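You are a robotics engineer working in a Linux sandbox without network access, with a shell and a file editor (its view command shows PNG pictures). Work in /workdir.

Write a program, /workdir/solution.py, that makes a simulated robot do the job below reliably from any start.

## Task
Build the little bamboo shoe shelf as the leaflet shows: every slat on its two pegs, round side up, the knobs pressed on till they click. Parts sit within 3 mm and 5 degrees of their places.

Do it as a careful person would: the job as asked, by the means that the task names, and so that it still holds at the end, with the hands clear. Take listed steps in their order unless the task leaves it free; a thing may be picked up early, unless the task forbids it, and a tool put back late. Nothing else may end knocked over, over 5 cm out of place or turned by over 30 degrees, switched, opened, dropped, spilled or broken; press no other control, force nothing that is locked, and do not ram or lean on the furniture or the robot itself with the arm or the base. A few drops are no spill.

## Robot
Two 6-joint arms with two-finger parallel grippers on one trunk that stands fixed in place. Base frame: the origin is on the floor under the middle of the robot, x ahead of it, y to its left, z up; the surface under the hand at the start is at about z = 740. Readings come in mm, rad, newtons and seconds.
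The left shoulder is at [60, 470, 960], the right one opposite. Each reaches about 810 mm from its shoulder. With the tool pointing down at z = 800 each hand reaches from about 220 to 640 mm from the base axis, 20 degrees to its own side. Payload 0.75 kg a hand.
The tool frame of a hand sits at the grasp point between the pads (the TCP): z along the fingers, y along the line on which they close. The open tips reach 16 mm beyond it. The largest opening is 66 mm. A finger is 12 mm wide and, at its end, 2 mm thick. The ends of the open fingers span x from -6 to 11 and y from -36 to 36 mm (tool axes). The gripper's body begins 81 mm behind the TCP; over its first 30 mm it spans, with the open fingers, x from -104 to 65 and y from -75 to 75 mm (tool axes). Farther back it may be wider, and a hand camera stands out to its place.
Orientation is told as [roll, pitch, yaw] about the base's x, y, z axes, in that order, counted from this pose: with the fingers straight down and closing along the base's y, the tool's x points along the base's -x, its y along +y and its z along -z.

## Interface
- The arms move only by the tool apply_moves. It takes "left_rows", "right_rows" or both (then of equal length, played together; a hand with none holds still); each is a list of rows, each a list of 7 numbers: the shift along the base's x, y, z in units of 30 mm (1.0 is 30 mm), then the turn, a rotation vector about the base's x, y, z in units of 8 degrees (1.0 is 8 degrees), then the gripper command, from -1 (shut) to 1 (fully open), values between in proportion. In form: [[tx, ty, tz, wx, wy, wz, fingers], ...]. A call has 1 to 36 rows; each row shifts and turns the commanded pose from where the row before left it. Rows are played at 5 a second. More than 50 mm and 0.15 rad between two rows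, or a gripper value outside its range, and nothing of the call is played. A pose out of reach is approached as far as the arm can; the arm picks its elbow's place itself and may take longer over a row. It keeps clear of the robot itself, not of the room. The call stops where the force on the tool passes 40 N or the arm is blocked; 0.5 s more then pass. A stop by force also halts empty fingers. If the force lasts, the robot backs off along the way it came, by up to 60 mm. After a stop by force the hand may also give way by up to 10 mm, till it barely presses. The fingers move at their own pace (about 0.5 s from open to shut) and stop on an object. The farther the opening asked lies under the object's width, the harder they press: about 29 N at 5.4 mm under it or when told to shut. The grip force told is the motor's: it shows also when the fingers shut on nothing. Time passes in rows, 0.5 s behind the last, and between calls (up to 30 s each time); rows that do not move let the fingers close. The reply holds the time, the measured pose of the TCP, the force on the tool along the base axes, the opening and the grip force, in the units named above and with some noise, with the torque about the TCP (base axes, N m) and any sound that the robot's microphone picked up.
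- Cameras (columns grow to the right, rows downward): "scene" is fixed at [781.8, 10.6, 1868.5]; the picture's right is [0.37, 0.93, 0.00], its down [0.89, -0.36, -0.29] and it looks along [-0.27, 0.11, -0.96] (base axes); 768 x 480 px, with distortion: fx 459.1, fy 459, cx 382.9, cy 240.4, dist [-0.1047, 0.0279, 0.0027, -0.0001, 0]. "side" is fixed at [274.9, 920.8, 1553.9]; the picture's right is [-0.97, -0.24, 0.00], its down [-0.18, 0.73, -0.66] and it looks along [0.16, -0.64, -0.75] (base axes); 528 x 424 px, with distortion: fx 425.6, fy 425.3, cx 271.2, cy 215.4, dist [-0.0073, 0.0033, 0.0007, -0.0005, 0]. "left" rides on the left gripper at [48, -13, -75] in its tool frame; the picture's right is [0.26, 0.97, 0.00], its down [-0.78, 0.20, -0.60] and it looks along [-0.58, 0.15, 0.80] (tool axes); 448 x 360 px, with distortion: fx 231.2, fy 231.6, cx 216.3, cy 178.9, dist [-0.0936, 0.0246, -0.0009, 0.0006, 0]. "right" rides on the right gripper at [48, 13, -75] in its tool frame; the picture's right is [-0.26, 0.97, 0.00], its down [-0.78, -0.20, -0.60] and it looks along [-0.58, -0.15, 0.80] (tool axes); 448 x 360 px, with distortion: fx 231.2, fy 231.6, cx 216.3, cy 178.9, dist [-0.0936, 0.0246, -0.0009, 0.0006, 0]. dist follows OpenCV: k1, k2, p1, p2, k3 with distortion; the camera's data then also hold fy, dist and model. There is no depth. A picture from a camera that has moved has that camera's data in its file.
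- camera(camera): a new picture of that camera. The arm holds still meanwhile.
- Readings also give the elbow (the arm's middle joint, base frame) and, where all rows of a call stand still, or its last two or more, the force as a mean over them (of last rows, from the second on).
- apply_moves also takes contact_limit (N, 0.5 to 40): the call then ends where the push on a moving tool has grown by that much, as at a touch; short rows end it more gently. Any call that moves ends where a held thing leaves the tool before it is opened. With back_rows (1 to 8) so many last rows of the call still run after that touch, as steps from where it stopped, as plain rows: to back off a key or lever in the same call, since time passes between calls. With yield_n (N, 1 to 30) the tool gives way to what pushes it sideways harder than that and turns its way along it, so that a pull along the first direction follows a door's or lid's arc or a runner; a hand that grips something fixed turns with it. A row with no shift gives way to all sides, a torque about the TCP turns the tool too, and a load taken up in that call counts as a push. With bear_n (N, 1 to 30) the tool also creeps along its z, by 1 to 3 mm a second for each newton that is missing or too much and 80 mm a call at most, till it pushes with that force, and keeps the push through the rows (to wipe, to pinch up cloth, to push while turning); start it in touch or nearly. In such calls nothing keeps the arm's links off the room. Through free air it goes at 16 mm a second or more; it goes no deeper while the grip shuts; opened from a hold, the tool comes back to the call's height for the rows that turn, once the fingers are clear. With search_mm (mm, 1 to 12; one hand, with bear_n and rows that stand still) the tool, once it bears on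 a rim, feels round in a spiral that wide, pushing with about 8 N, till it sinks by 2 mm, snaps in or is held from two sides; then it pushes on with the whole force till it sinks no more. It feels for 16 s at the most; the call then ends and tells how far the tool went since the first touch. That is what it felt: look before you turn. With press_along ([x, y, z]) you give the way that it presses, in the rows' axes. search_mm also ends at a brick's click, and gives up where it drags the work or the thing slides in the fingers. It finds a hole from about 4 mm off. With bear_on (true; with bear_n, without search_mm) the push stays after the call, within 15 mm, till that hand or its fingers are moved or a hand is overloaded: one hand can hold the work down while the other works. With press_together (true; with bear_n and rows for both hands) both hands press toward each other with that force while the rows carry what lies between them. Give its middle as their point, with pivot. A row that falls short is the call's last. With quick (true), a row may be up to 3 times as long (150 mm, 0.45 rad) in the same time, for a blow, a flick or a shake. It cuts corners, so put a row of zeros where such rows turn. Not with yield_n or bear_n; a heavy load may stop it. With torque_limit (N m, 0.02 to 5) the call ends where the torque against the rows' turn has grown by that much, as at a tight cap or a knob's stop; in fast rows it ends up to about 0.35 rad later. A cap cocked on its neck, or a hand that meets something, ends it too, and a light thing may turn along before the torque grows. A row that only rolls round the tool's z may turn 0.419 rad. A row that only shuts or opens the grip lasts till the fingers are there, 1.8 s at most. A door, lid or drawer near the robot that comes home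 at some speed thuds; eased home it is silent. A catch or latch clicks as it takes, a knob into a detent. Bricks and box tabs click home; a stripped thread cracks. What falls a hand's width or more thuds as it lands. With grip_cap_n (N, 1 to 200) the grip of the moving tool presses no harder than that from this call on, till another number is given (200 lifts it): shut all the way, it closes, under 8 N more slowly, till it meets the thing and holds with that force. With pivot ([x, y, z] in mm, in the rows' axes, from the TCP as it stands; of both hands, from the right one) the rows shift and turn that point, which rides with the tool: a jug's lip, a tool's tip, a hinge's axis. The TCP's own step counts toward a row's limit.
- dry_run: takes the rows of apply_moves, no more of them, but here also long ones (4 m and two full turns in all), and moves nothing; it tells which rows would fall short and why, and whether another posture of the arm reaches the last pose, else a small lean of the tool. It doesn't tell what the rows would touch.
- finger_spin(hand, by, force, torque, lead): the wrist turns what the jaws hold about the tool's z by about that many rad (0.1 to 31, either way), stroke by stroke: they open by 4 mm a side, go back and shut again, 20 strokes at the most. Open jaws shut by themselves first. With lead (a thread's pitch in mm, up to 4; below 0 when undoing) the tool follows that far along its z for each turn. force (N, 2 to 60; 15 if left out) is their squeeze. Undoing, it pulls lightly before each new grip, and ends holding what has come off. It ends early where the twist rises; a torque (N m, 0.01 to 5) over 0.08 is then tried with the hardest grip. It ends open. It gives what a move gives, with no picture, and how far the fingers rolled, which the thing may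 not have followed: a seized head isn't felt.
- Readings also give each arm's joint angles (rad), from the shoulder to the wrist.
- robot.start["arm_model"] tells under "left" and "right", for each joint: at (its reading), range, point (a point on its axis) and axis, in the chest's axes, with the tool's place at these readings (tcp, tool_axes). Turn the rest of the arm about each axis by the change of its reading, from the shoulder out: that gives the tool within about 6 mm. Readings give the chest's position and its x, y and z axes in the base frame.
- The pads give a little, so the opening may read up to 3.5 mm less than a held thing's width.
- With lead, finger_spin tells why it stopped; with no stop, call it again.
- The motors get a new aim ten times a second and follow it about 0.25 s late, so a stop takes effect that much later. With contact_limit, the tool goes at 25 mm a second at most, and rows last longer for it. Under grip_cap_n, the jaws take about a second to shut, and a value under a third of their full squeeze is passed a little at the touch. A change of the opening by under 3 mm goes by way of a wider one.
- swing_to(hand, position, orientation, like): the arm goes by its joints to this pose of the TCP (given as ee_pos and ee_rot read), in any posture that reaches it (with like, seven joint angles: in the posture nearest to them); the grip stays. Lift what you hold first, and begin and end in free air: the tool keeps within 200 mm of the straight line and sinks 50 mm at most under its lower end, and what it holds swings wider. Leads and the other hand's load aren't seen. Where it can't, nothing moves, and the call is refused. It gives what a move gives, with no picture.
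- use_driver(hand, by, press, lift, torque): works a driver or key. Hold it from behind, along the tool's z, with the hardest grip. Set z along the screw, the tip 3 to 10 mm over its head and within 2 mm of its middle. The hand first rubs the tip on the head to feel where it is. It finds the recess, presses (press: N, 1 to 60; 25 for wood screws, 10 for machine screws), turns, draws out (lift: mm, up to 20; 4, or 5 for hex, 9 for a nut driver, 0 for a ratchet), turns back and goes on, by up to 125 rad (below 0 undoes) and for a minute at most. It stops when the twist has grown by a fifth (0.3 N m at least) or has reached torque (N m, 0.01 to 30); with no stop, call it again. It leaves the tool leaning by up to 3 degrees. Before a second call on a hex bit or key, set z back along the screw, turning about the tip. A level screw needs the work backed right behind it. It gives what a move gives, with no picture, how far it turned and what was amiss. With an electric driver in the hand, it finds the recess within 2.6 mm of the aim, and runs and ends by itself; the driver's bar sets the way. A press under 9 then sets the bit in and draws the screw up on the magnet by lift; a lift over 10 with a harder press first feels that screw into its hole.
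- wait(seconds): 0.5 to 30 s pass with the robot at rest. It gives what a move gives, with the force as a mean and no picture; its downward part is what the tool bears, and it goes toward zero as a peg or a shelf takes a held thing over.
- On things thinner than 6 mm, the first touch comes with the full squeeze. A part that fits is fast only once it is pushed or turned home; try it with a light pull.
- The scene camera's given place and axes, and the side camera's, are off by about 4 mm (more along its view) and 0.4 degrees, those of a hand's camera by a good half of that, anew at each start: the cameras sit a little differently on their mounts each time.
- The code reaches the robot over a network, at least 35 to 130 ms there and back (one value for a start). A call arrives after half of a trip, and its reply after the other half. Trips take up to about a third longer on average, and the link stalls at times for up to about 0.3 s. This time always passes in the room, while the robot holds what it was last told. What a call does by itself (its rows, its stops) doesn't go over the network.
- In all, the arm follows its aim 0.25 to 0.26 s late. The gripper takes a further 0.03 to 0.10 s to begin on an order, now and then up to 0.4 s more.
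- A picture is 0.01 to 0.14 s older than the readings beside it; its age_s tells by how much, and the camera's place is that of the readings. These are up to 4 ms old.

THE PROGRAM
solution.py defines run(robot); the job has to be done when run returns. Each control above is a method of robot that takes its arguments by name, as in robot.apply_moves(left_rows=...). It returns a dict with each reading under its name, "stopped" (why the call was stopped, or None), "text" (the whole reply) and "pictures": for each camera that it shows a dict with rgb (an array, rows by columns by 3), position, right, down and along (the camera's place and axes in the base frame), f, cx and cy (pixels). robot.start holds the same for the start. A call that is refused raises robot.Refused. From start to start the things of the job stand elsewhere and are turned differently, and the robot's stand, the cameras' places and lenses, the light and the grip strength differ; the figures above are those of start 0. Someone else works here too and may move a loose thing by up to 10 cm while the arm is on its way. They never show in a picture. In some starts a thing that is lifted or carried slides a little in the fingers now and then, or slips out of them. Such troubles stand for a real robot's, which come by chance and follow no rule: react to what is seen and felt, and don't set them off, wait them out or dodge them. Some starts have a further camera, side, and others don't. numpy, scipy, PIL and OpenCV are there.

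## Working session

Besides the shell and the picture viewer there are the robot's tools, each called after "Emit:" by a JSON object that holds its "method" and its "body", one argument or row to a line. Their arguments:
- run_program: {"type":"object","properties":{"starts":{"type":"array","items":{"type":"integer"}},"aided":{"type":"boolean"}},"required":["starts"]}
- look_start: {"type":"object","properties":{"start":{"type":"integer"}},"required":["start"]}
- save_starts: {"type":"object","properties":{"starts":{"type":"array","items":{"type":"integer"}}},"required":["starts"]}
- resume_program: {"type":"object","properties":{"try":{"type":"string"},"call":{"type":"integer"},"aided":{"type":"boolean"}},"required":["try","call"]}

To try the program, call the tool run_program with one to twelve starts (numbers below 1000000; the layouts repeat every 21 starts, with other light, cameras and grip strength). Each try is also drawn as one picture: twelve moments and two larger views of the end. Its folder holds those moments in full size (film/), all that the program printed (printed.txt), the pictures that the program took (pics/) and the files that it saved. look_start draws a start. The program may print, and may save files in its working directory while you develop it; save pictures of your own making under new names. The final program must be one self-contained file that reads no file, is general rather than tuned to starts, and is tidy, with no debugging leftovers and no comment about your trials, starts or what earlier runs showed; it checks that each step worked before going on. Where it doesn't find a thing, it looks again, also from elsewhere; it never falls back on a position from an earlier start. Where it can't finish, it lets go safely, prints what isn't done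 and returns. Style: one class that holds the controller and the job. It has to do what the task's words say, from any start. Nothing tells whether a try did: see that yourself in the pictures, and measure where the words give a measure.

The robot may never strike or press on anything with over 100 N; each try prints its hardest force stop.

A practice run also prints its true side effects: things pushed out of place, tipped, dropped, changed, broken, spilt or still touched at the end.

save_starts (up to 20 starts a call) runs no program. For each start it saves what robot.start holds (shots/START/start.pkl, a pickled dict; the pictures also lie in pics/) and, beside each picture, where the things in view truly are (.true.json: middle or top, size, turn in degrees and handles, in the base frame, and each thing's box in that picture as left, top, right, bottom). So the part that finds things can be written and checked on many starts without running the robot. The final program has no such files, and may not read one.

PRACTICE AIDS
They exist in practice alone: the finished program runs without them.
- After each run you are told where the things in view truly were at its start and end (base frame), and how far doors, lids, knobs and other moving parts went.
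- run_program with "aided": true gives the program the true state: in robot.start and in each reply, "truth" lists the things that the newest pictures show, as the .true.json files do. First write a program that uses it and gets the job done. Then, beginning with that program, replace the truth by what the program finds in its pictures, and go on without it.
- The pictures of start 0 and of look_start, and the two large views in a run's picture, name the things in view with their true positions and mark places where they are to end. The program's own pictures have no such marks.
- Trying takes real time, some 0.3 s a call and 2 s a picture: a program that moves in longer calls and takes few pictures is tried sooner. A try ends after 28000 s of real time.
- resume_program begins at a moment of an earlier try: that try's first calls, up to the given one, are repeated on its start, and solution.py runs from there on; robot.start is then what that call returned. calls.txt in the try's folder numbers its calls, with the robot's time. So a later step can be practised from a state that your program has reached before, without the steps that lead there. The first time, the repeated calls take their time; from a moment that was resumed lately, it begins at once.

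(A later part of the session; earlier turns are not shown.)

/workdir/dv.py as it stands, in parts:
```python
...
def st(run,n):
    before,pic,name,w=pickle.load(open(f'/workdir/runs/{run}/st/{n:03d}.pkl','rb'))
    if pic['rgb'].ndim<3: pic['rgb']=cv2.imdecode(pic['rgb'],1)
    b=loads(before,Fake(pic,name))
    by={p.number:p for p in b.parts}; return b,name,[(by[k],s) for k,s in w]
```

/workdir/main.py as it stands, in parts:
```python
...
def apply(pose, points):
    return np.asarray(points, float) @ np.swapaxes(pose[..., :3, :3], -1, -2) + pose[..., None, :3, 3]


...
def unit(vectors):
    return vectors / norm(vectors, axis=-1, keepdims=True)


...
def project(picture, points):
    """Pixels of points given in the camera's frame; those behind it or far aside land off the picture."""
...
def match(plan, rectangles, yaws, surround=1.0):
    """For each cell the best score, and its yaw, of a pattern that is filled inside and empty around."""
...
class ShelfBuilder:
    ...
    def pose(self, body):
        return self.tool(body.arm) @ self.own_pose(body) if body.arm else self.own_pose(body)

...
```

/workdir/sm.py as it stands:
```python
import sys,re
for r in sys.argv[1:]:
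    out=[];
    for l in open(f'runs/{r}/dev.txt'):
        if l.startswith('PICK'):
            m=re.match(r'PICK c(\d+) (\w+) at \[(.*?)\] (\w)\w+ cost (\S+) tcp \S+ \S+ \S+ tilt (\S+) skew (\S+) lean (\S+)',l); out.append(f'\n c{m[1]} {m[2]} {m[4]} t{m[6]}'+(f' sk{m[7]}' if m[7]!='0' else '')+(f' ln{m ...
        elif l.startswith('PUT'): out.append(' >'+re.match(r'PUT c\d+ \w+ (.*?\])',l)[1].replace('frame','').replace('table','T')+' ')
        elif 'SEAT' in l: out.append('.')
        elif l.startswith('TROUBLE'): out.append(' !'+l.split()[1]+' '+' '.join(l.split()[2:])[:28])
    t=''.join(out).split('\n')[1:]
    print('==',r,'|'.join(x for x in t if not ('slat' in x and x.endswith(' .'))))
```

```bash
cd /workdir && awk '/PICK.*post/{f++} f==1' runs/017_start22/dev.txt | cut -c1-170 | head -75
```

```text
PICK c206 post25 at [639 362 747] left cost 1.3 tcp [11 0 118] tilt -46 skew 0 lean 0 t1346
   travel left c206-207 q[-0.43 0.45 1.70 1.00 0.64 1.57] left [-0.3 1.1 15.8][-0.1 -3.3 1.0]
  look#66 c208 left agree 0.83 n9 post25:0.80/0.63/136 4.3s
   sight moved [-1.9 -0.0 2.0][0.1 0.2 0.1] seat [-2.0 0.7 2.3][0.1 -0.2 -0.0]
    to c209 [11.8 6.9 3.8][0.1 -3.2 1.3] left [-0.2 -0.5 0.4][-0.1 0.0 0.5] F[-11 4 2]
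  look#67 c210 left agree 0.82 n8 post25:0.82/0.70/126 3.5s
   sight moved [-0.0 0.2 -0.3][0.0 0.1 -0.8] seat [-2.0 1.0 1.9][0.1 -0.1 -0.8]
    to c211 [22.4 9.0 -23.3][-0.1 0.0 -0.3] left [0.9 -0.3 0.8][-0.1 0.0 -0.2] F[-11 3 4]
   opening 0 c212 -> 22.1 32.6
    to c213 [0.0 0.0 40.0][0.0 0.0 0.0] left [-0.5 -0.1 -0.4][-0.1 0.0 -0.1] F[0 -1 -6]
  look#68 c214 left agree 0.83 n7 post25:0.82/0.68/120 3.5s
   load moved [0.5 -0.5 0.3][-0.2 -0.4 -0.2] open 22.4
PUT c214 post25 frame[68 -145 18] cost 0.0
   travel left c214-216 q[-0.70 0.72 1.13 -0.55 0.56 -2.41] left [4.2 3.2 7.2][0.9 -2.7 1.0]
  look#69 c217 left agree 0.97 n11 frame23:0.99/0.87/77 post25:0.89/0.69/103 1.6s
   load moved [-0.0 0.2 -0.1][0.0 0.0 -0.1] open 22.4
    to c218 [5.2 3.0 -8.3][0.7 -2.8 1.1] left [-0.8 0.4 -2.7][-0.1 0.2 0.6] F[4 -3 3]
  look#70 c219 left agree 0.99 n11 frame23:1.00/0.93/58 post25:0.82/0.69/100 1.7s
   load moved [-0.1 -0.0 -0.1][0.1 -0.1 -0.0] open 22.4
    ease c219-220 [-0.6 0.5 -10.5]>[-0.1 -0.4 -0.4][0.1 0.3 -0.2]
  look#71 c221 left agree 0.99 n11 frame23:1.00/0.85/59 post25:0.86/0.69/98 1.4s
   load moved [-0.1 -0.1 -0.1][0.1 -0.1 0.1] open 22.4
    to c222 [-0.2 -0.7 -9.3][-0.0 0.3 -0.2] left [-0.5 -0.1 -5.9][0.2 0.3 -0.2] F[3 -0 6]
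   SEAT off [1.1 -0.2 18.9] F[3 -0 6]
  look#72 c224 left agree 0.99 n11 frame23:1.00/0.91/53 post25:0.84/0.68/99 1.7s
   load moved [-0.1 -0.1 -0.1][0.1 -0.3 0.1] open 22.4
    to c225 [0.0 0.0 8.0][0.0 0.0 0.0] left [1.0 0.5 3.5][-0.4 -0.7 0.0] F[-2 1 -7]
  look#73 c226 left agree 0.99 n11 frame23:1.00/0.91/62 post25:0.86/0.71/101 1.5s
   load moved [0.1 0.0 -0.0][0.1 0.1 -0.0] open 22.4
    ease c226-228 [1.0 0.6 -1.5]>[-1.5 -0.7 -3.0][0.8 -0.6 -1.2][0.3 0.2 0.2]
  look#74 c229 left agree 0.99 n11 frame23:1.00/0.89/60 post25:0.83/0.70/101 1.7s
   load moved [0.0 -0.0 0.0][0.1 0.0 -0.0] open 22.4
    to c230 [0.5 -0.9 -10.1][0.3 0.3 0.1] left [-1.6 0.3 -4.9][0.2 0.6 0.0] F[-8 7 6]
   SEAT off [2.7 -0.7 17.9] F[-8 7 6]
  look#75 c232 left agree 1.00 n11 frame23:1.00/0.89/53 post25:0.84/0.69/100 1.7s
   load moved [-0.1 -0.0 -0.0][0.1 -1.6 -0.0] open 22.4
    to c233 [0.0 0.0 9.2][0.0 0.0 0.0] left [1.4 -1.5 8.7][-0.9 -0.9 0.1] F[-1 1 -7]
  look#76 c234 left agree 1.00 n11 frame23:1.00/0.91/53 post25:0.85/0.70/99 1.5s
   load moved [-0.1 -0.0 0.1][0.1 0.6 0.1] open 22.4
    ease c234-236 [0.2 -1.4 4.0]>[0.6 -0.4 -3.1][0.2 -0.2 -2.2][0.2 0.4 0.2]
  look#77 c237 left agree 1.00 n11 frame23:1.00/0.93/59 post25:0.85/0.69/103 1.8s
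   load moved [0.0 -0.0 0.0][0.0 0.1 -0.0] open 22.4
    to c238 [-0.1 -0.2 -11.2][0.2 0.4 0.1] left [-0.0 0.7 -5.5][0.2 0.1 -0.4] F[-3 4 7]
   SEAT off [0.3 -1.4 18.5] F[-3 4 7]
  look#78 c240 left agree 1.00 n11 frame23:1.00/0.90/60 post25:0.85/0.70/105 1.7s
   load moved [-0.0 -0.0 -0.0][-0.0 -0.1 0.0] open 22.4
    to c241 [0.0 0.0 8.4][0.0 0.0 0.0] left [-0.1 0.7 3.4][-0.5 -0.7 -0.4] F[-2 2 -7]
  look#79 c242 left agree 0.99 n11 frame23:1.00/0.97/70 post25:0.88/0.71/106 1.6s
   load moved [0.1 0.0 0.0][0.1 0.2 -0.1] open 22.4
    ease c242-244 [0.2 2.3 -1.6]>[-0.7 -0.0 -2.8][-0.4 -0.5 -1.3][0.1 0.2 -0.2]
  look#80 c245 left agree 0.99 n11 frame23:1.00/0.93/62 post25:0.84/0.69/103 1.6s
   load moved [-0.1 -0.0 -0.0][-0.0 -0.1 -0.0] open 22.4
    to c246 [-0.5 -0.8 -10.2][0.0 0.1 -0.3] left [-0.5 0.7 -5.3][0.5 0.3 -0.3] F[4 -0 7]
   SEAT off [1.5 -1.4 18.4] F[4 -0 7]
  look#81 c248 left agree 1.00 n11 frame23:1.00/0.92/54 post25:0.84/0.69/104 1.7s
   load moved [-0.0 0.0 -0.0][-0.1 -0.2 -0.0] open 22.4
    to c249 [0.0 0.0 8.5][0.0 0.0 0.0] left [1.1 1.4 4.1][-0.2 -0.5 0.2] F[-1 1 -7]
  look#82 c250 left agree 1.00 n11 frame23:1.00/0.94/69 post25:0.89/0.73/105 0.5s
   load moved [0.0 0.0 0.1][0.1 0.0 -0.1] open 22.4
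    ease c250-252 [-0.4 1.8 -0.8]>[0.1 -1.4 -2.4][0.1 0.6 -2.0][0.1 0.2 -0.1]
  look#83 c253 left agree 0.99 n11 frame23:1.00/0.93/60 post25:0.88/0.72/105 0.4s
   load moved [0.0 -0.0 -0.0][0.1 0.0 -0.1] open 22.4
    to c254 [-0.0 0.3 -11.1][0.1 0.2 -0.2] left [-1.9 -0.6 -5.3][0.5 0.2 -0.6] F[4 -3 8]
   SEAT off [1.7 -0.4 18.4] F[4 -3 8]
  look#84 c256 left agree 1.00 n11 frame23:1.00/0.89/55 post25:0.83/0.69/104 1.7s
   load moved [-0.1 0.0 -0.1][-0.0 -0.4 -0.2] open 22.4
    to c257 [0.0 0.0 8.5][0.0 0.0 0.0] left [0.6 0.1 3.7][-0.6 -0.4 0.1] F[-2 2 -7]
  look#85 c258 left agree 0.99 n11 frame23:1.00/0.94/63 post25:0.83/0.70/103 1.4s
   load moved [0.1 -0.0 0.1][0.1 0.1 -0.1] open 22.4
    ease c258-261 [0.1 -0.5 -1.2]>[1.8 2.8 -4.4][1.0 0.7 -0.9][0.5 0.4 -0.4][0.0 0.1 -0.0]
  look#86 c262 left agree 1.00 n11 frame23:1.00/0.91/59 post25:0.86/0.72/105 0.5s
   load moved [-0.1 0.0 0.0][0.1 -0.1 -0.1] open 22.4
    to c263 [0.3 0.1 -9.4][-0.1 0.1 -0.1] left [-1.2 -0.1 -5.2][0.3 -0.1 -0.5] F[3 -3 8]
   SEAT off [2.0 -0.9 18.3] F[3 -3 8]
  look#87 c265 left agree 1.00 n11 frame23:1.00/0.92/53 post25:0.83/0.70/104 1.7s
```

```bash
cd /workdir && export OMP_NUM_THREADS=1 && cat ov.py dv.py | head -50; python3 ov.py 017_start22 3 1.5 66 67 68 71 72 72r
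```

```text
exec(open('/workdir/dv.py').read())
run,cols,sc=sys.argv[1],int(sys.argv[2]),float(sys.argv[3]); ims=[]
for n in sys.argv[4:]:
    r=run
    if ':' in n: r,n=n.split(':')
    raw=n.endswith('r'); k=int(n.rstrip('r')); b,name,w=st(r,k); v=b.look(name,w)
    if raw: v=Record(picture=v.picture,camera=v.camera)
    elif b.visible_bodies(v): m=b.mean; b.fit(v,b.visible_bodies(v),m)
    im=np.ascontiguousarray(overlay(v)); im=cv2.resize(im,(int(896*sc),int(720*sc)) if cols>1 else None,fx=sc,fy=sc,interpolation=cv2.INTER_AREA); cv2.putText(im,r[-7:]+':'+n,(4,16),0,.6,(0,255,255),2); ims.append(im)
while len(ims)%cols: ims.append(ims[0]*0)
cv2.imwrite('/workdir/v/a.png',np.vstack([np.hstack(ims[i:i+cols]) for i in range(0,len(ims),cols)]))
exec(open('/workdir/main.py').read()); _src=open('/workdir/src/z_dev.py').read()
exec(_src[:_src.index("@wrap('look')")]+_src[_src.index("def f1("):_src.index("def lastF")])
class Fake:
    def __init__(s,pic,name): s.p={name:pic}
    def camera(s,camera): return {'pictures':s.p}
def st(run,n):
    before,pic,name,w=pickle.load(open(f'/workdir/runs/{run}/st/{n:03d}.pkl','rb'))
    if pic['rgb'].ndim<3: pic['rgb']=cv2.imdecode(pic['rgb'],1)
    b=loads(before,Fake(pic,name))
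    by={p.number:p for p in b.parts}; return b,name,[(by[k],s) for k,s in w]
```

View /workdir/v/a.png

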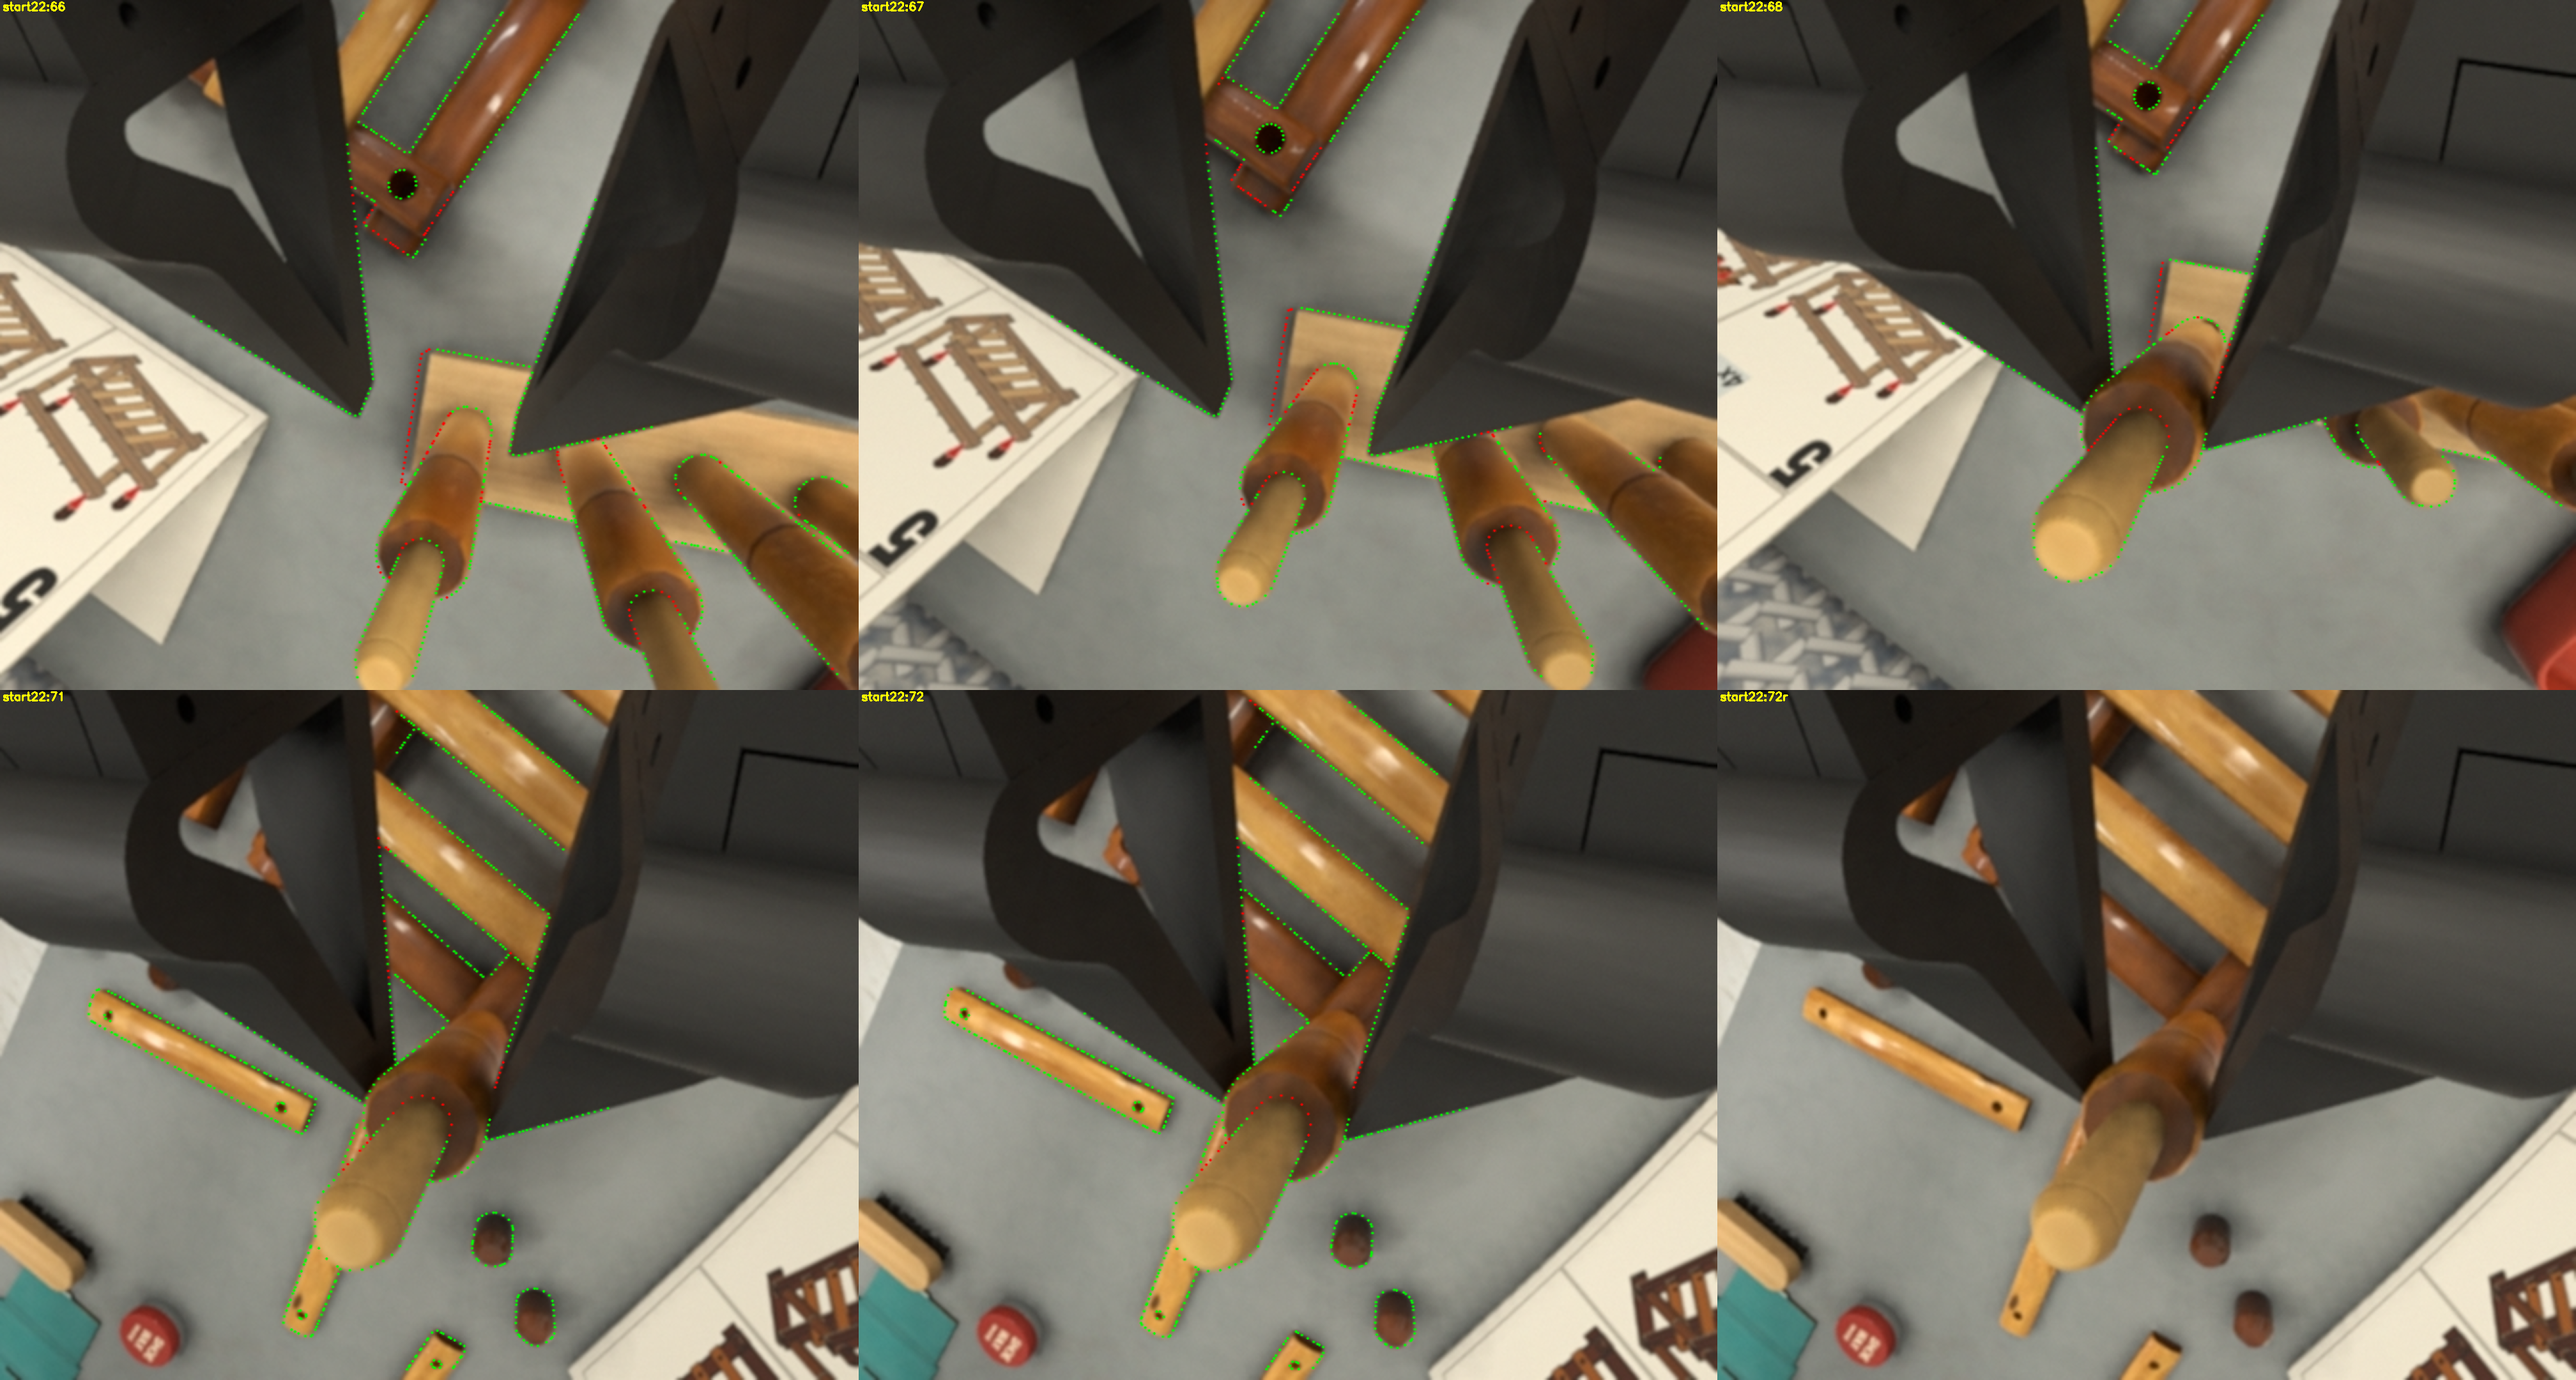

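```bash
cd /workdir && python3 sm.py 015_start{11,12,13,14,15,16,17,18,19,20,3,8} | grep -o "post2[0-9] [lr] t[-0-9]* >[^|]*" | cut -c8-70 | sort | awk '{printf "%s | ", $0}'; echo; diff <(sed -n '1,/^class Trouble/p' runs/015_start11/solution.py) <(sed -n '1,/^class Trouble/p' main.py)
```

```text
l t-46 >[-68 -145 18] . | l t-46 >[-68 -145 18] . | l t-46 >[-68 -145 18] . | l t-46 >[-68 145 18] . | l t-46 >[68 -145 18] . | l t-46 >[68 -145 18] . | l t-46 >[68 -145 18] . | l t-46 >[68 -145 18] . | l t-46 >[68 -145 18] . | l t-46 >[68 -145 18] . | l t-46 >[68 -145 18] . | l t-46 >[68 -145 18] ... | l t-56 >[68 -145 18] . | l t-56 >[68 -145 18] . | l t-56 >[68 -145 18] .... | l t-66 >[-68 -145 18] . | l t0 >[-68 145 18]  !236 the held post can't be made  >[-68 145 | l t0 >[-68 145 18]  !262 the held post can't be made  >[-68 145 | l t0 >[-68 145 18]  !263 the held post can't be made  >[-68 145 | l t0 >[-68 145 18]  !265 the held post can't be made  >[-68 145 | l t0 >[-68 145 18]  !298 the held post can't be made  >[-68 145 | l t0 >[-68 145 18]  !309 the held post can't be made  >[-68 145 | l t0 >[-68 145 18]  !318 the held post can't be made  >[-68 145 | l t0 >[-68 145 18]  !380 the held post can't be made  >[-68 145 | l t0 >[-68 145 18] . | l t0 >[-68 145 18] . | l t0 >[-68 145 18] . | l t0 >[-68 145 18] .. | l t0 >[68 145 18] . | l t0 >[68 145 18] . | l t0 >[68 145 18] . | l t0 >[68 145 18] . | l t0 >[68 145 18] . | l t0 >[68 145 18] . | l t0 >[68 145 18] .. | l t10 >[-68 -145 18] . | l t10 >[-68 -145 18] .. | l t10 >[-68 145 18]  !260 the held post can't be made  >[-68 14 | l t10 >[-68 145 18] . | l t10 >[-68 145 18] . | l t10 >[-68 145 18] . !387 a post hasn't gone home | l t10 >[68 145 18] . | l t10 >[68 145 18] . | l t10 >[68 145 18] . | l t10 >[68 145 18] . | l t12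 >[-68 145 18] . | l t19 >[-68 -145 18] . | l t19 >[-68 -145 18] . | l t19 >[-68 -145 18] . | l t19 >[-68 -145 18] . | l t19 >[-68 -145 18] . | l t19 >[-68 145 18] . | l t19 >[-68 145 18] . | l t24 >[-68 -145 18] . | l t24 >[68 145 18] . | r t-46 >[68 -145 18]  !195 the held post can't be made  >[68 -1 | 
13a14
> from scipy.optimize import linear_sum_assignment
23,24c24,25
< FRAME_TOP, RAIL_TOP, SLAT_TOP, PEG_LENGTH = 35.6, 19.8, 8.4, 10.3
< POST_FOOT, POST_SHOULDER, POST_LENGTH = 18.0, 125.7, 163.5
---
> FRAME_TOP, RAIL_TOP, SLAT_TOP, PEG_LENGTH = 35.8, 19.8, 8.4, 10.3
> POST_FOOT, POST_SHOULDER, POST_LENGTH = 18.0, 128.0, 163.8
32c33
< JOINT_LOW = np.array([-2.9, -1.4, STRAIGHT_ELBOW + 0.25, -2.9, 0.22, -2.98])
---
> JOINT_LOW = np.array([-2.9, -1.4, STRAIGHT_ELBOW + 0.33, -2.9, 0.22, -2.98])
160a162
> RELAY_COST = 8.0
225c227
<     pegs = [(lathe([(2.56, 18.6), (2.56, 28.1), (1.92, 30.15)], x, k * PEG_PITCH, z, 12), PEG) for k in range(-2, 3)]
---
>     pegs = [(lathe([(2.82, 18.8), (2.82, 28.1), (2.0, 30.05)], x, k * PEG_PITCH, z, 12), PEG) for k in range(-2, 3)]
247c249
<     A solid without material only hides things. The boxes (centre, half size) are what the hands avoid.
---
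>     A solid without material only hides things; light bamboo has dark ends. The boxes (centre, half size) are what the hands avoid.
263a266
>                 sides = [DARK if material == LIGHT and abs(normals[k, X]) > 0.99 else material for k in (face, other)]
265c268
<                                   normals[face], normals[other], number, material, girth] for k in range(count)]
---
>                                   normals[face], normals[other], number, *sides, girth] for k in range(count)]
274c277
<             (lathe([(5.33, POST_SHOULDER - 1), (5.33, POST_LENGTH - 3.8), (3.76, POST_LENGTH)]), PEG),
---
>             (lathe([(5.33, POST_SHOULDER), (5.33, POST_LENGTH - 3.4), (3.76, POST_LENGTH)]), PEG),
287,288c290,291
<         "knob": model([(lathe([(11.24, 0), (11.24, 19.8), (5.3, 27.8)], sides=24), KNOB)],
<                       [((0, 0, 14), (11.2, 11.2, 14))]),
---
>         "knob": model([(lathe([(11.4, 0), (11.4, 19.5), (7, 25.5)], sides=24), KNOB)],
>                       [((0, 0, 13), (11.4, 11.4, 13))]),
367,368c370,371
<             rim = ((sight * shape.samples[:, 6:9]).sum(1) > 0) != ((sight * shape.samples[:, 9:12]).sum(1) > 0)
<             rim &= shape.samples[:, 14] * picture["f"] > 4 * norm(sight, axis=1)
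---
>             first, second = ((sight * shape.samples[:, k:k + 3]).sum(1) < 0 for k in (6, 9))
>             rim = (first != second) & (shape.samples[:, 15] * picture["f"] > 4 * norm(sight, axis=1))
372,373c375,376
<                               outward @ relative[:3, :3].T, np.full(len(found), number), found[:, 12:14],
<                               np.abs(found[:, 3:6]).argmax(1)])
---
>                               outward @ relative[:3, :3].T, np.full(len(found), number), found[:, 12],
>                               np.where(first[rim], found[:, 13], found[:, 14]), np.abs(found[:, 3:6]).argmax(1)])
389c392,398
<                            material=material, behind=behind[1], direction=direction), clear & weights.any(1))
---
>                            material=material, behind=behind[1], direction=direction, scale=picture["f"] / distance),
>                     clear & weights.any(1))
> 
> 
> def shaded(colours, seen):
>     """The colours, dimmed to the brightness of those seen."""
>     return colours * np.clip((seen * colours).sum(1) / np.square(colours).sum(1), 0.15, 1.2)[:, None]
397a407
>     each, inner, outer = np.arange(len(line)), view.palette[edges.material], view.palette[edges.behind]
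399,401c409,413
<     seen = contrast(view.palette[edges.material], colours[np.arange(len(line)), np.searchsorted(steps, reach + 1.5)])
<     weights = np.where(((edges.behind == TABLE) & seen.any(1))[:, None], seen, edges.weights)
<     drop = -4 * gaussian_filter1d((colours * weights[:, None]).sum(2), 1.0, axis=1, order=1, mode="nearest")
---
>     seen = colours[each, np.searchsorted(steps, reach + 1.5)]
>     outer = np.where(((edges.behind == TABLE) & contrast(inner, seen).any(1))[:, None], seen, outer)
>     in_shade = [shaded(colour, colours[:, np.searchsorted(steps, at)]) for colour, at in ((inner, -2), (outer, 2))]
>     slope = -4 * gaussian_filter1d(colours, 1.0, axis=1, order=1, mode="nearest")
>     drop = np.maximum(*((slope * contrast(*pair)[:, None]).sum(2) for pair in ((inner, outer), in_shade)))
405c417
<     best = np.arange(len(score)), score.argmax(1)
---
>     best = each, score.argmax(1)
530a543
> IN_HAND = doubt(6, 0.4, roll=0.02, pitch=0.16)
```

```bash
cd /workdir && export OMP_NUM_THREADS=1 && cat > t51.py <<'E'
exec(open('/workdir/dv.py').read())
import re
# crops of posts seen most from the side and nearest
c=[]
for run in ['017_start21','017_start30','017_start26','017_start27']:
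    for l in open(f'runs/{run}/dev.txt'):
        m=re.match(r'  look#(\d+) c\d+ (left|right) .*(post|rail)',l)
        if not m or int(m[1])%2: continue
        b,name,w=st(run,int(m[1])); C=b.pose(b.cameras[name]); pic=b.robot.p[name]
        for p in b.parts[2:6]:
            if p.lost: continue
            P=b.pose(p); q=apply(inv(C)@P,[(0,0,128),(0,0,164),(0,0,110)]); u=project(pic,q)
            if (q[:,2]>20).all() and (u>25).all() and (u<[423,335]).all():
                side=norm(np.cross(unit(q[0]),(inv(C)@P)[:3,2])); c.append((side**3/norm(q[0]),run,int(m[1]),u,side,norm(q[0])))
c.sort(key=lambda x:-x[0]); ims=[]; seen=set()
for s,run,n,u,side,d in c:
    if (run,n//6) in seen: continue
    seen.add((run,n//6)); b,name,w=st(run,n); im=b.robot.p[name]['rgb'][:,:,::-1]; r=12*231/d*2.4
    M=cv2.getRotationMatrix2D(tuple(u[0]),np.degrees(np.arctan2(*(u[1]-u[0])[::-1]))+90,200/r); M[:,2]+=200-u[0]
    ims.append(cv2.warpAffine(im,M,(400,400),flags=cv2.INTER_CUBIC)); print(run,n,round(side,2),round(d))
    if len(ims)==8: break
cv2.imwrite('v/a.png',np.vstack([np.hstack(ims[:4]),np.hstack(ims[4:])]))
E
python3 t51.py; ls -t t4*.py | head -8; cat t45.py | head -50
```

```text
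017_start27 114 0.93 82
017_start27 120 0.92 88
017_start27 102 0.82 90
017_start26 124 0.81 87
017_start27 108 0.82 90
017_start30 112 0.81 85
017_start30 114 0.8 85
017_start26 126 0.79 88
t49.py
t47.py
t48.py
t46.py
t45.py
t44.py
t43.py
t42.py
exec(open('/workdir/dv.py').read())
import glob
R=[]
for d in glob.glob('runs/015_*'):
    for k,kw,r in pickle.load(open(d+'/calls.pkl','rb')):
        if k=='apply_moves':
            a='left' if 'left_rows' in kw else 'right'; q=r[a+'_joint angles']; R.append((q[3],norm(r[a+'_ft_force']),q[1]))
R=np.array(R)
for lo in np.arange(.3,1.5,.1):
    m=(R[:,0]>=lo)&(R[:,0]<lo+.1)
    if m.any(): print(round(lo,1),m.sum(),np.percentile(R[m,1],[50,90,100]))
b=loads(pickle.load(open('runs/015_start13/b0152.pkl','rb')))
part=[p for p in b.parts if nm(p)=='rail29'][0]; print(b.pose(part)[:3,3],heading(b.pose(part))/DEG,b.mean[b.arms[0].offset],b.mean[b.arms[0].flex])
c=b.pick_costs(part); print(c.min((1,2)), b.pick_costs(part,b.built_before('rail')).min((1,2)))
t=b.grasps['rail']; arm=b.arms[0]
tools=(b.pose(part)@t.spins[None]@t.approach[:,None]).reshape(-1,4,4); q=b.angles_for(arm,tools); sp=np.minimum(q-JOINT_LOW,JOINT_HIGH-q); room=b.arm_gaps(arm,q,38,b.obstacles(part))[0]
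for i in np.argsort(-sp.min(1))[:14]: g=i//2; G=t.held[g]; print(f1(G[:3,3],0),round(np.arccos(-G[2,2])/DEG),round(t.lean[g]/DEG),f1(q[i],2),sp[i].min().round(2),room[i].round(1),c[0].ravel()[i].round(1))
print([(f1(p[:3,3],0),h) for p,h in b.leaflets])
```

View /workdir/v/a.png

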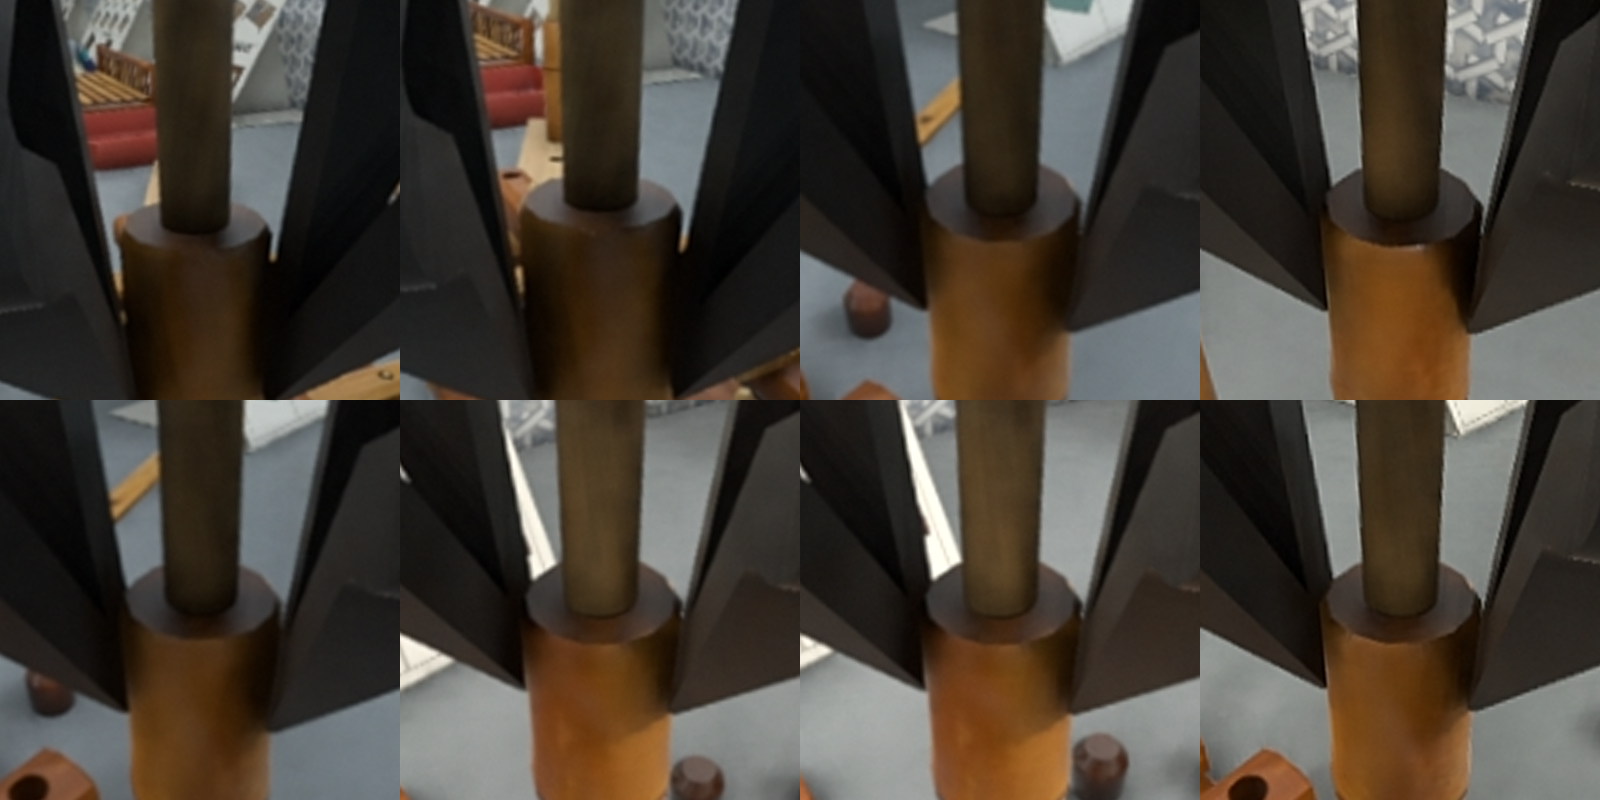

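```bash
cd /workdir && cat t44.py | head -60; echo ------; cat t46.py | head -50; echo -----; sed -n 1,140p src/b_vision.py
```

```text
exec(open('/workdir/dv.py').read())
log=pickle.load(open('runs/015_start13/calls.pkl','rb'))
b=loads(pickle.load(open('runs/015_start13/b0120.pkl','rb'))); arm=b.arms[0]
print([ (nm(p),f1(b.pose(p)[:3,3],0)) for p in b.parts[:6] if not p.lost],[nm(p) for p in b.parts if p.lost])
for i in range(118,125):
    k,kw,r=log[i]
    if k=='apply_moves':
        T=b.read_tool(r,'left'); q=joint_angles(inv(arm.shoulder)@T); fr=b.true_links(arm,q)
        print(i+1,len(kw.get('left_rows',[])),f1(fr[-1][:3,3],0),f1(fr[-1][:3,2],2),f1(fr[-1][:3,0],2),f1(q,2),r['left_ft_force'],r['left_torque'],'elbow',r['left_elbow'],b.arm_gaps(arm,q[None],34,b.obstacles()))
print(log[121][2]['text'][:900])
------
exec(open('/workdir/dv.py').read())
import glob
from scipy.optimize import least_squares
start,rep=pickle.load(open('runs/015_start13/scene.pkl','rb'))
p=rep['pictures']['scene']; C=camera_pose(p)
def f(v):
    x,y,z0,z1=v
    return (project(p,apply(inv(C),[(x,-y,z1),(x,y,z1),(x,-y,z0),(x,y,z0)]))-[(49,73),(655,101),(53,85),(644,111)]).ravel()
r=least_squares(f,[170,580,830,890]); print(r.x,r.fun)
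# failing poses
for d in glob.glob('runs/015_*'):
    b=loads(pickle.load(open(d+'/end.pkl','rb')))
    for k,kw,r in pickle.load(open(d+'/calls.pkl','rb')):
        if "robot's body" in r.get('text',''):
            a=b.arms['right_rows' in kw]; T=b.read_tool(r,a.name); B=hand_balls(a.side,30); c=apply(T,B[:,:3]); i=(c[:,0]-B[:,3]).argmin()
            print(d[9:],f1(T[:3,3],0),f1(T[:3,2],2),'nearest',f1(c[i],0),B[i,3],'wrist',f1(c[-1],0))
b=ShelfBuilder(Record(start=start,camera=lambda camera:rep)); b.park=lambda a:0
old=b.try_pose
def tp(view,part,pose,*a):
    r=old(view,part,pose,*a)
    if part.kind=='slat': print(f1(pose[:2,3],0),round(heading(pose)/DEG),r)
    return r
b.try_pose=tp; b.survey()
-----
# ---------------------------------------------------------------- pictures

def camera_pose(picture):
    left, _, right = np.linalg.svd(np.c_[picture["right"], picture["down"], picture["along"]])
    pose = shift(*picture["position"])
    pose[:3, :3] = left @ right
    return pose


def project(picture, points):
    """Pixels of points given in the camera's frame; those behind it or far aside land off the picture."""
    depth = np.maximum(points[..., 2], 1.0)
    x, y = (np.clip(points[..., axis] / depth, -1.6, 1.6) for axis in (X, Y))
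    k1, k2, p1, p2, k3 = picture.get("dist", np.zeros(5))
    r2 = x * x + y * y
    radial = 1 + k1 * r2 + k2 * r2 ** 2 + k3 * r2 ** 3
    column = picture["f"] * (x * radial + 2 * p1 * x * y + p2 * (r2 + 2 * x * x)) + picture["cx"]
    row = picture.get("fy", picture["f"]) * (y * radial + p1 * (r2 + 2 * y * y) + 2 * p2 * x * y) + picture["cy"]
    return np.where(((points[..., 2] > 12) & (r2 < 2.2))[..., None], np.stack([column, row], -1), -1000.0)


def inside(picture, pixels, border=0):
    return ((pixels >= border) & (pixels <= np.array(picture["rgb"].shape[1::-1]) - 1 - border)).all(-1)


def sample(image, pixels):
    pixels = pixels.astype(np.float32)
    return cv2.remap(image, pixels[..., 0], pixels[..., 1], cv2.INTER_LINEAR, borderMode=cv2.BORDER_REPLICATE)


def balanced(picture, camera):
    """The picture scaled so that the table is middle grey, and the colours that the materials then have."""
    image = picture["rgb"].astype(np.float32)
    pixels = project(picture, apply(inv(camera), [*product(range(270, 690, 12), range(-500, 600, 12), [TABLE_Z])]))
    columns, rows = pixels[inside(picture, pixels)].astype(int).T
    colours = image[rows, columns]
    colours = colours[(np.ptp(colours, axis=1) < 0.25 * colours.max(1)) & (colours.max(1) > 65)]
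    table = np.median(colours, axis=0) if len(colours) > 20 else np.percentile(image, 70, axis=(0, 1))
    # Where the table is burnt out, the black fingers tell the exposure.
    exposure = np.where(table < 250, table / 128, max(2.0, np.percentile(image, 10) / 32))
    return image * (128 / table).astype(np.float32), np.minimum(COLOURS * exposure, 255) * 128 / table


def first_hits(eye, rays, owners, scene):
    """Distance and material of the first solid along each ray, apart from the ray's own solid."""
    depth, material = np.full(len(rays), 1e5), np.full(len(rays), TABLE)
    for number, (shape, pose) in enumerate(scene):
        origin, ways = apply(inv(pose), [eye])[0], rays @ pose[:3, :3]
        for index, solid in enumerate(shape.solids):
            centre = solid.centre - origin
            near = centre @ centre - (ways @ centre) ** 2 < solid.radius ** 2
            near = np.flatnonzero(near & (owners != 100 * number + index))
            if len(near):
                slope = ways[near] @ solid.planes[:, :3].T + 1e-12
                reach = -(solid.planes[:, :3] @ origin + solid.planes[:, 3]) / slope
                enter, leave = np.where(slope < 0, reach, 0).max(1), np.where(slope >= 0, reach, 1e5).min(1)
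                hit = (enter < leave) & (enter < depth[near])
                depth[near[hit]], material[near[hit]] = enter[hit], solid.material
    return depth.reshape(3, -1), material.reshape(3, -1)


def pick_out(edges, which):
    return Record(**{name: values[which] for name, values in vars(edges).items()})


def outline(view, camera, scene, spacing=3, only=None):
    """Points on the visible outlines of the scene's (shape, pose) pairs, some pixels apart."""
    picture, rows = view.picture, [np.zeros((0, 16))]
    for number, (shape, pose) in enumerate(scene):
        if only is None or number in only:
            relative = inv(camera) @ pose
            sight = shape.samples[:, :3] - inv(relative)[:3, 3]
            first, second = ((sight * shape.samples[:, k:k + 3]).sum(1) < 0 for k in (6, 9))
            rim = (first != second) & (shape.samples[:, 15] * picture["f"] > 4 * norm(sight, axis=1))
            found, outward = shape.samples[rim], unit(np.cross(shape.samples[rim, 3:6], sight[rim]))
            outward *= np.sign((outward * (found[:, 6:9] + found[:, 9:12])).sum(1))[:, None]
            rows.append(np.c_[found[:, :3], apply(relative, found[:, :3]), found[:, 3:6] @ relative[:3, :3].T,
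                              outward @ relative[:3, :3].T, np.full(len(found), number), found[:, 12],
                              np.where(first[rim], found[:, 13], found[:, 14]), np.abs(found[:, 3:6]).argmax(1)])
    rows = np.vstack(rows)
    rows = rows[inside(picture, project(picture, rows[:, 3:6]), 5)]
    cells = np.c_[project(picture, rows[:, 3:6]) // spacing, rows[:, 12:14]]
    rows = rows[np.unique(cells @ [1e9, 1e6, 1e3, 1], return_index=True)[1]]
    local, seen, tangent, outward = rows[:, :3], rows[:, 3:6], rows[:, 6:9], rows[:, 9:12]
    owner, solid, material, direction = rows[:, 12:].astype(int).T
    pixel, distance = project(picture, seen), norm(seen, axis=1)
    normal = unit(project(picture, seen + 0.05 * tangent) - pixel)[:, ::-1] * [1, -1]
    normal *= np.sign((normal * (project(picture, seen + 0.05 * outward) - pixel)).sum(1))[:, None]
    aside = outward * (2.5 * distance / picture["f"])[:, None]
    rays = unit(np.vstack([seen, seen + aside, seen - aside])) @ camera[:3, :3].T
    depth, behind = first_hits(camera[:3, 3], rays, np.tile(100 * owner + solid, 3), scene)
    weights = contrast(view.palette[material], view.palette[behind[1]])
    clear = (depth[0] > distance - 1.2) & (depth[1:].min(0) > distance * (1 - 7 / picture["f"]) - 6)
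    return pick_out(Record(local=local, pixel=pixel, normal=normal, weights=weights, owner=owner,
                           material=material, behind=behind[1], direction=direction, scale=picture["f"] / distance),
                    clear & weights.any(1))


def shaded(colours, seen):
    """The colours, dimmed to the brightness of those seen."""
    return colours * np.clip((seen * colours).sum(1) / np.square(colours).sum(1), 0.15, 1.2)[:, None]


def edge_offsets(view, edges, pixels, reach):
    """How far along its normal each edge really lies (pixels), and how clearly it shows (0 to 1)."""
    steps = np.arange(-4 - np.ceil(reach.max()), 5 + np.ceil(reach.max()))
    line = pixels[:, None] + steps[:, None] * edges.normal[:, None]
    tangent = edges.normal[:, None, ::-1] * [1, -1]
    colours = sum(sample(view.image, line + k * tangent) for k in (-1, 0, 1)) / 3
    each, inner, outer = np.arange(len(line)), view.palette[edges.material], view.palette[edges.behind]
    # Where only the table is expected behind an edge, anything may be there: go by the colour that is seen.
    seen = colours[each, np.searchsorted(steps, reach + 1.5)]
    outer = np.where(((edges.behind == TABLE) & contrast(inner, seen).any(1))[:, None], seen, outer)
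    in_shade = [shaded(colour, colours[:, np.searchsorted(steps, at)]) for colour, at in ((inner, -2), (outer, 2))]
    slope = -4 * gaussian_filter1d(colours, 1.0, axis=1, order=1, mode="nearest")
    drop = np.maximum(*((slope * contrast(*pair)[:, None]).sum(2) for pair in ((inner, outer), in_shade)))
    before, at, after, steps = drop[:, :-2], drop[:, 1:-1], drop[:, 2:], steps[1:-1]
    peak = (at >= before) & (at > after) & (at > 0.15) & (np.abs(steps) <= reach[:, None] + 0.5)
    score = peak * at * np.exp(-0.5 * (steps / reach[:, None]) ** 2)
    best = each, score.argmax(1)
    fraction = 0.5 * (before - after)[best] / np.minimum((before - 2 * at + after)[best], -1e-6)
    return steps[best[1]] + np.clip(fraction, -1, 1), (score[best] > 0) * np.minimum(at[best] / 0.8, 1)


def edge_scores(view, edges, pixels, blur):
    """How well the edges agree with the blurred picture, for each of many guesses at their pixels."""
    if blur not in view.gradients:
        view.gradients[blur] = np.gradient(cv2.GaussianBlur(view.image, (0, 0), blur), axis=(1, 0))
    drop = -sum((sample(gradient, pixels) * (edges.weights * edges.normal[:, [axis]]).astype(np.float32)).sum(-1)
                for axis, gradient in enumerate(view.gradients[blur]))
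    return (np.clip(2.5 * np.hypot(blur, 1.2) * drop, -0.3, 0.8) * inside(view.picture, pixels)).mean(-1)


def pixel_slopes(view, camera, points, normals):
    """How a twist of the points in the base frame moves their pixels along the normals."""
    seen = apply(inv(camera), points)
    pixels = project(view.picture, seen)
    slopes = np.stack([((project(view.picture, seen + 0.01 * axis) - pixels) * normals).sum(1) * 100
                       for axis in camera[:3, :3]], 1)
    return pixels, np.c_[slopes, np.cross(points, slopes)]
```

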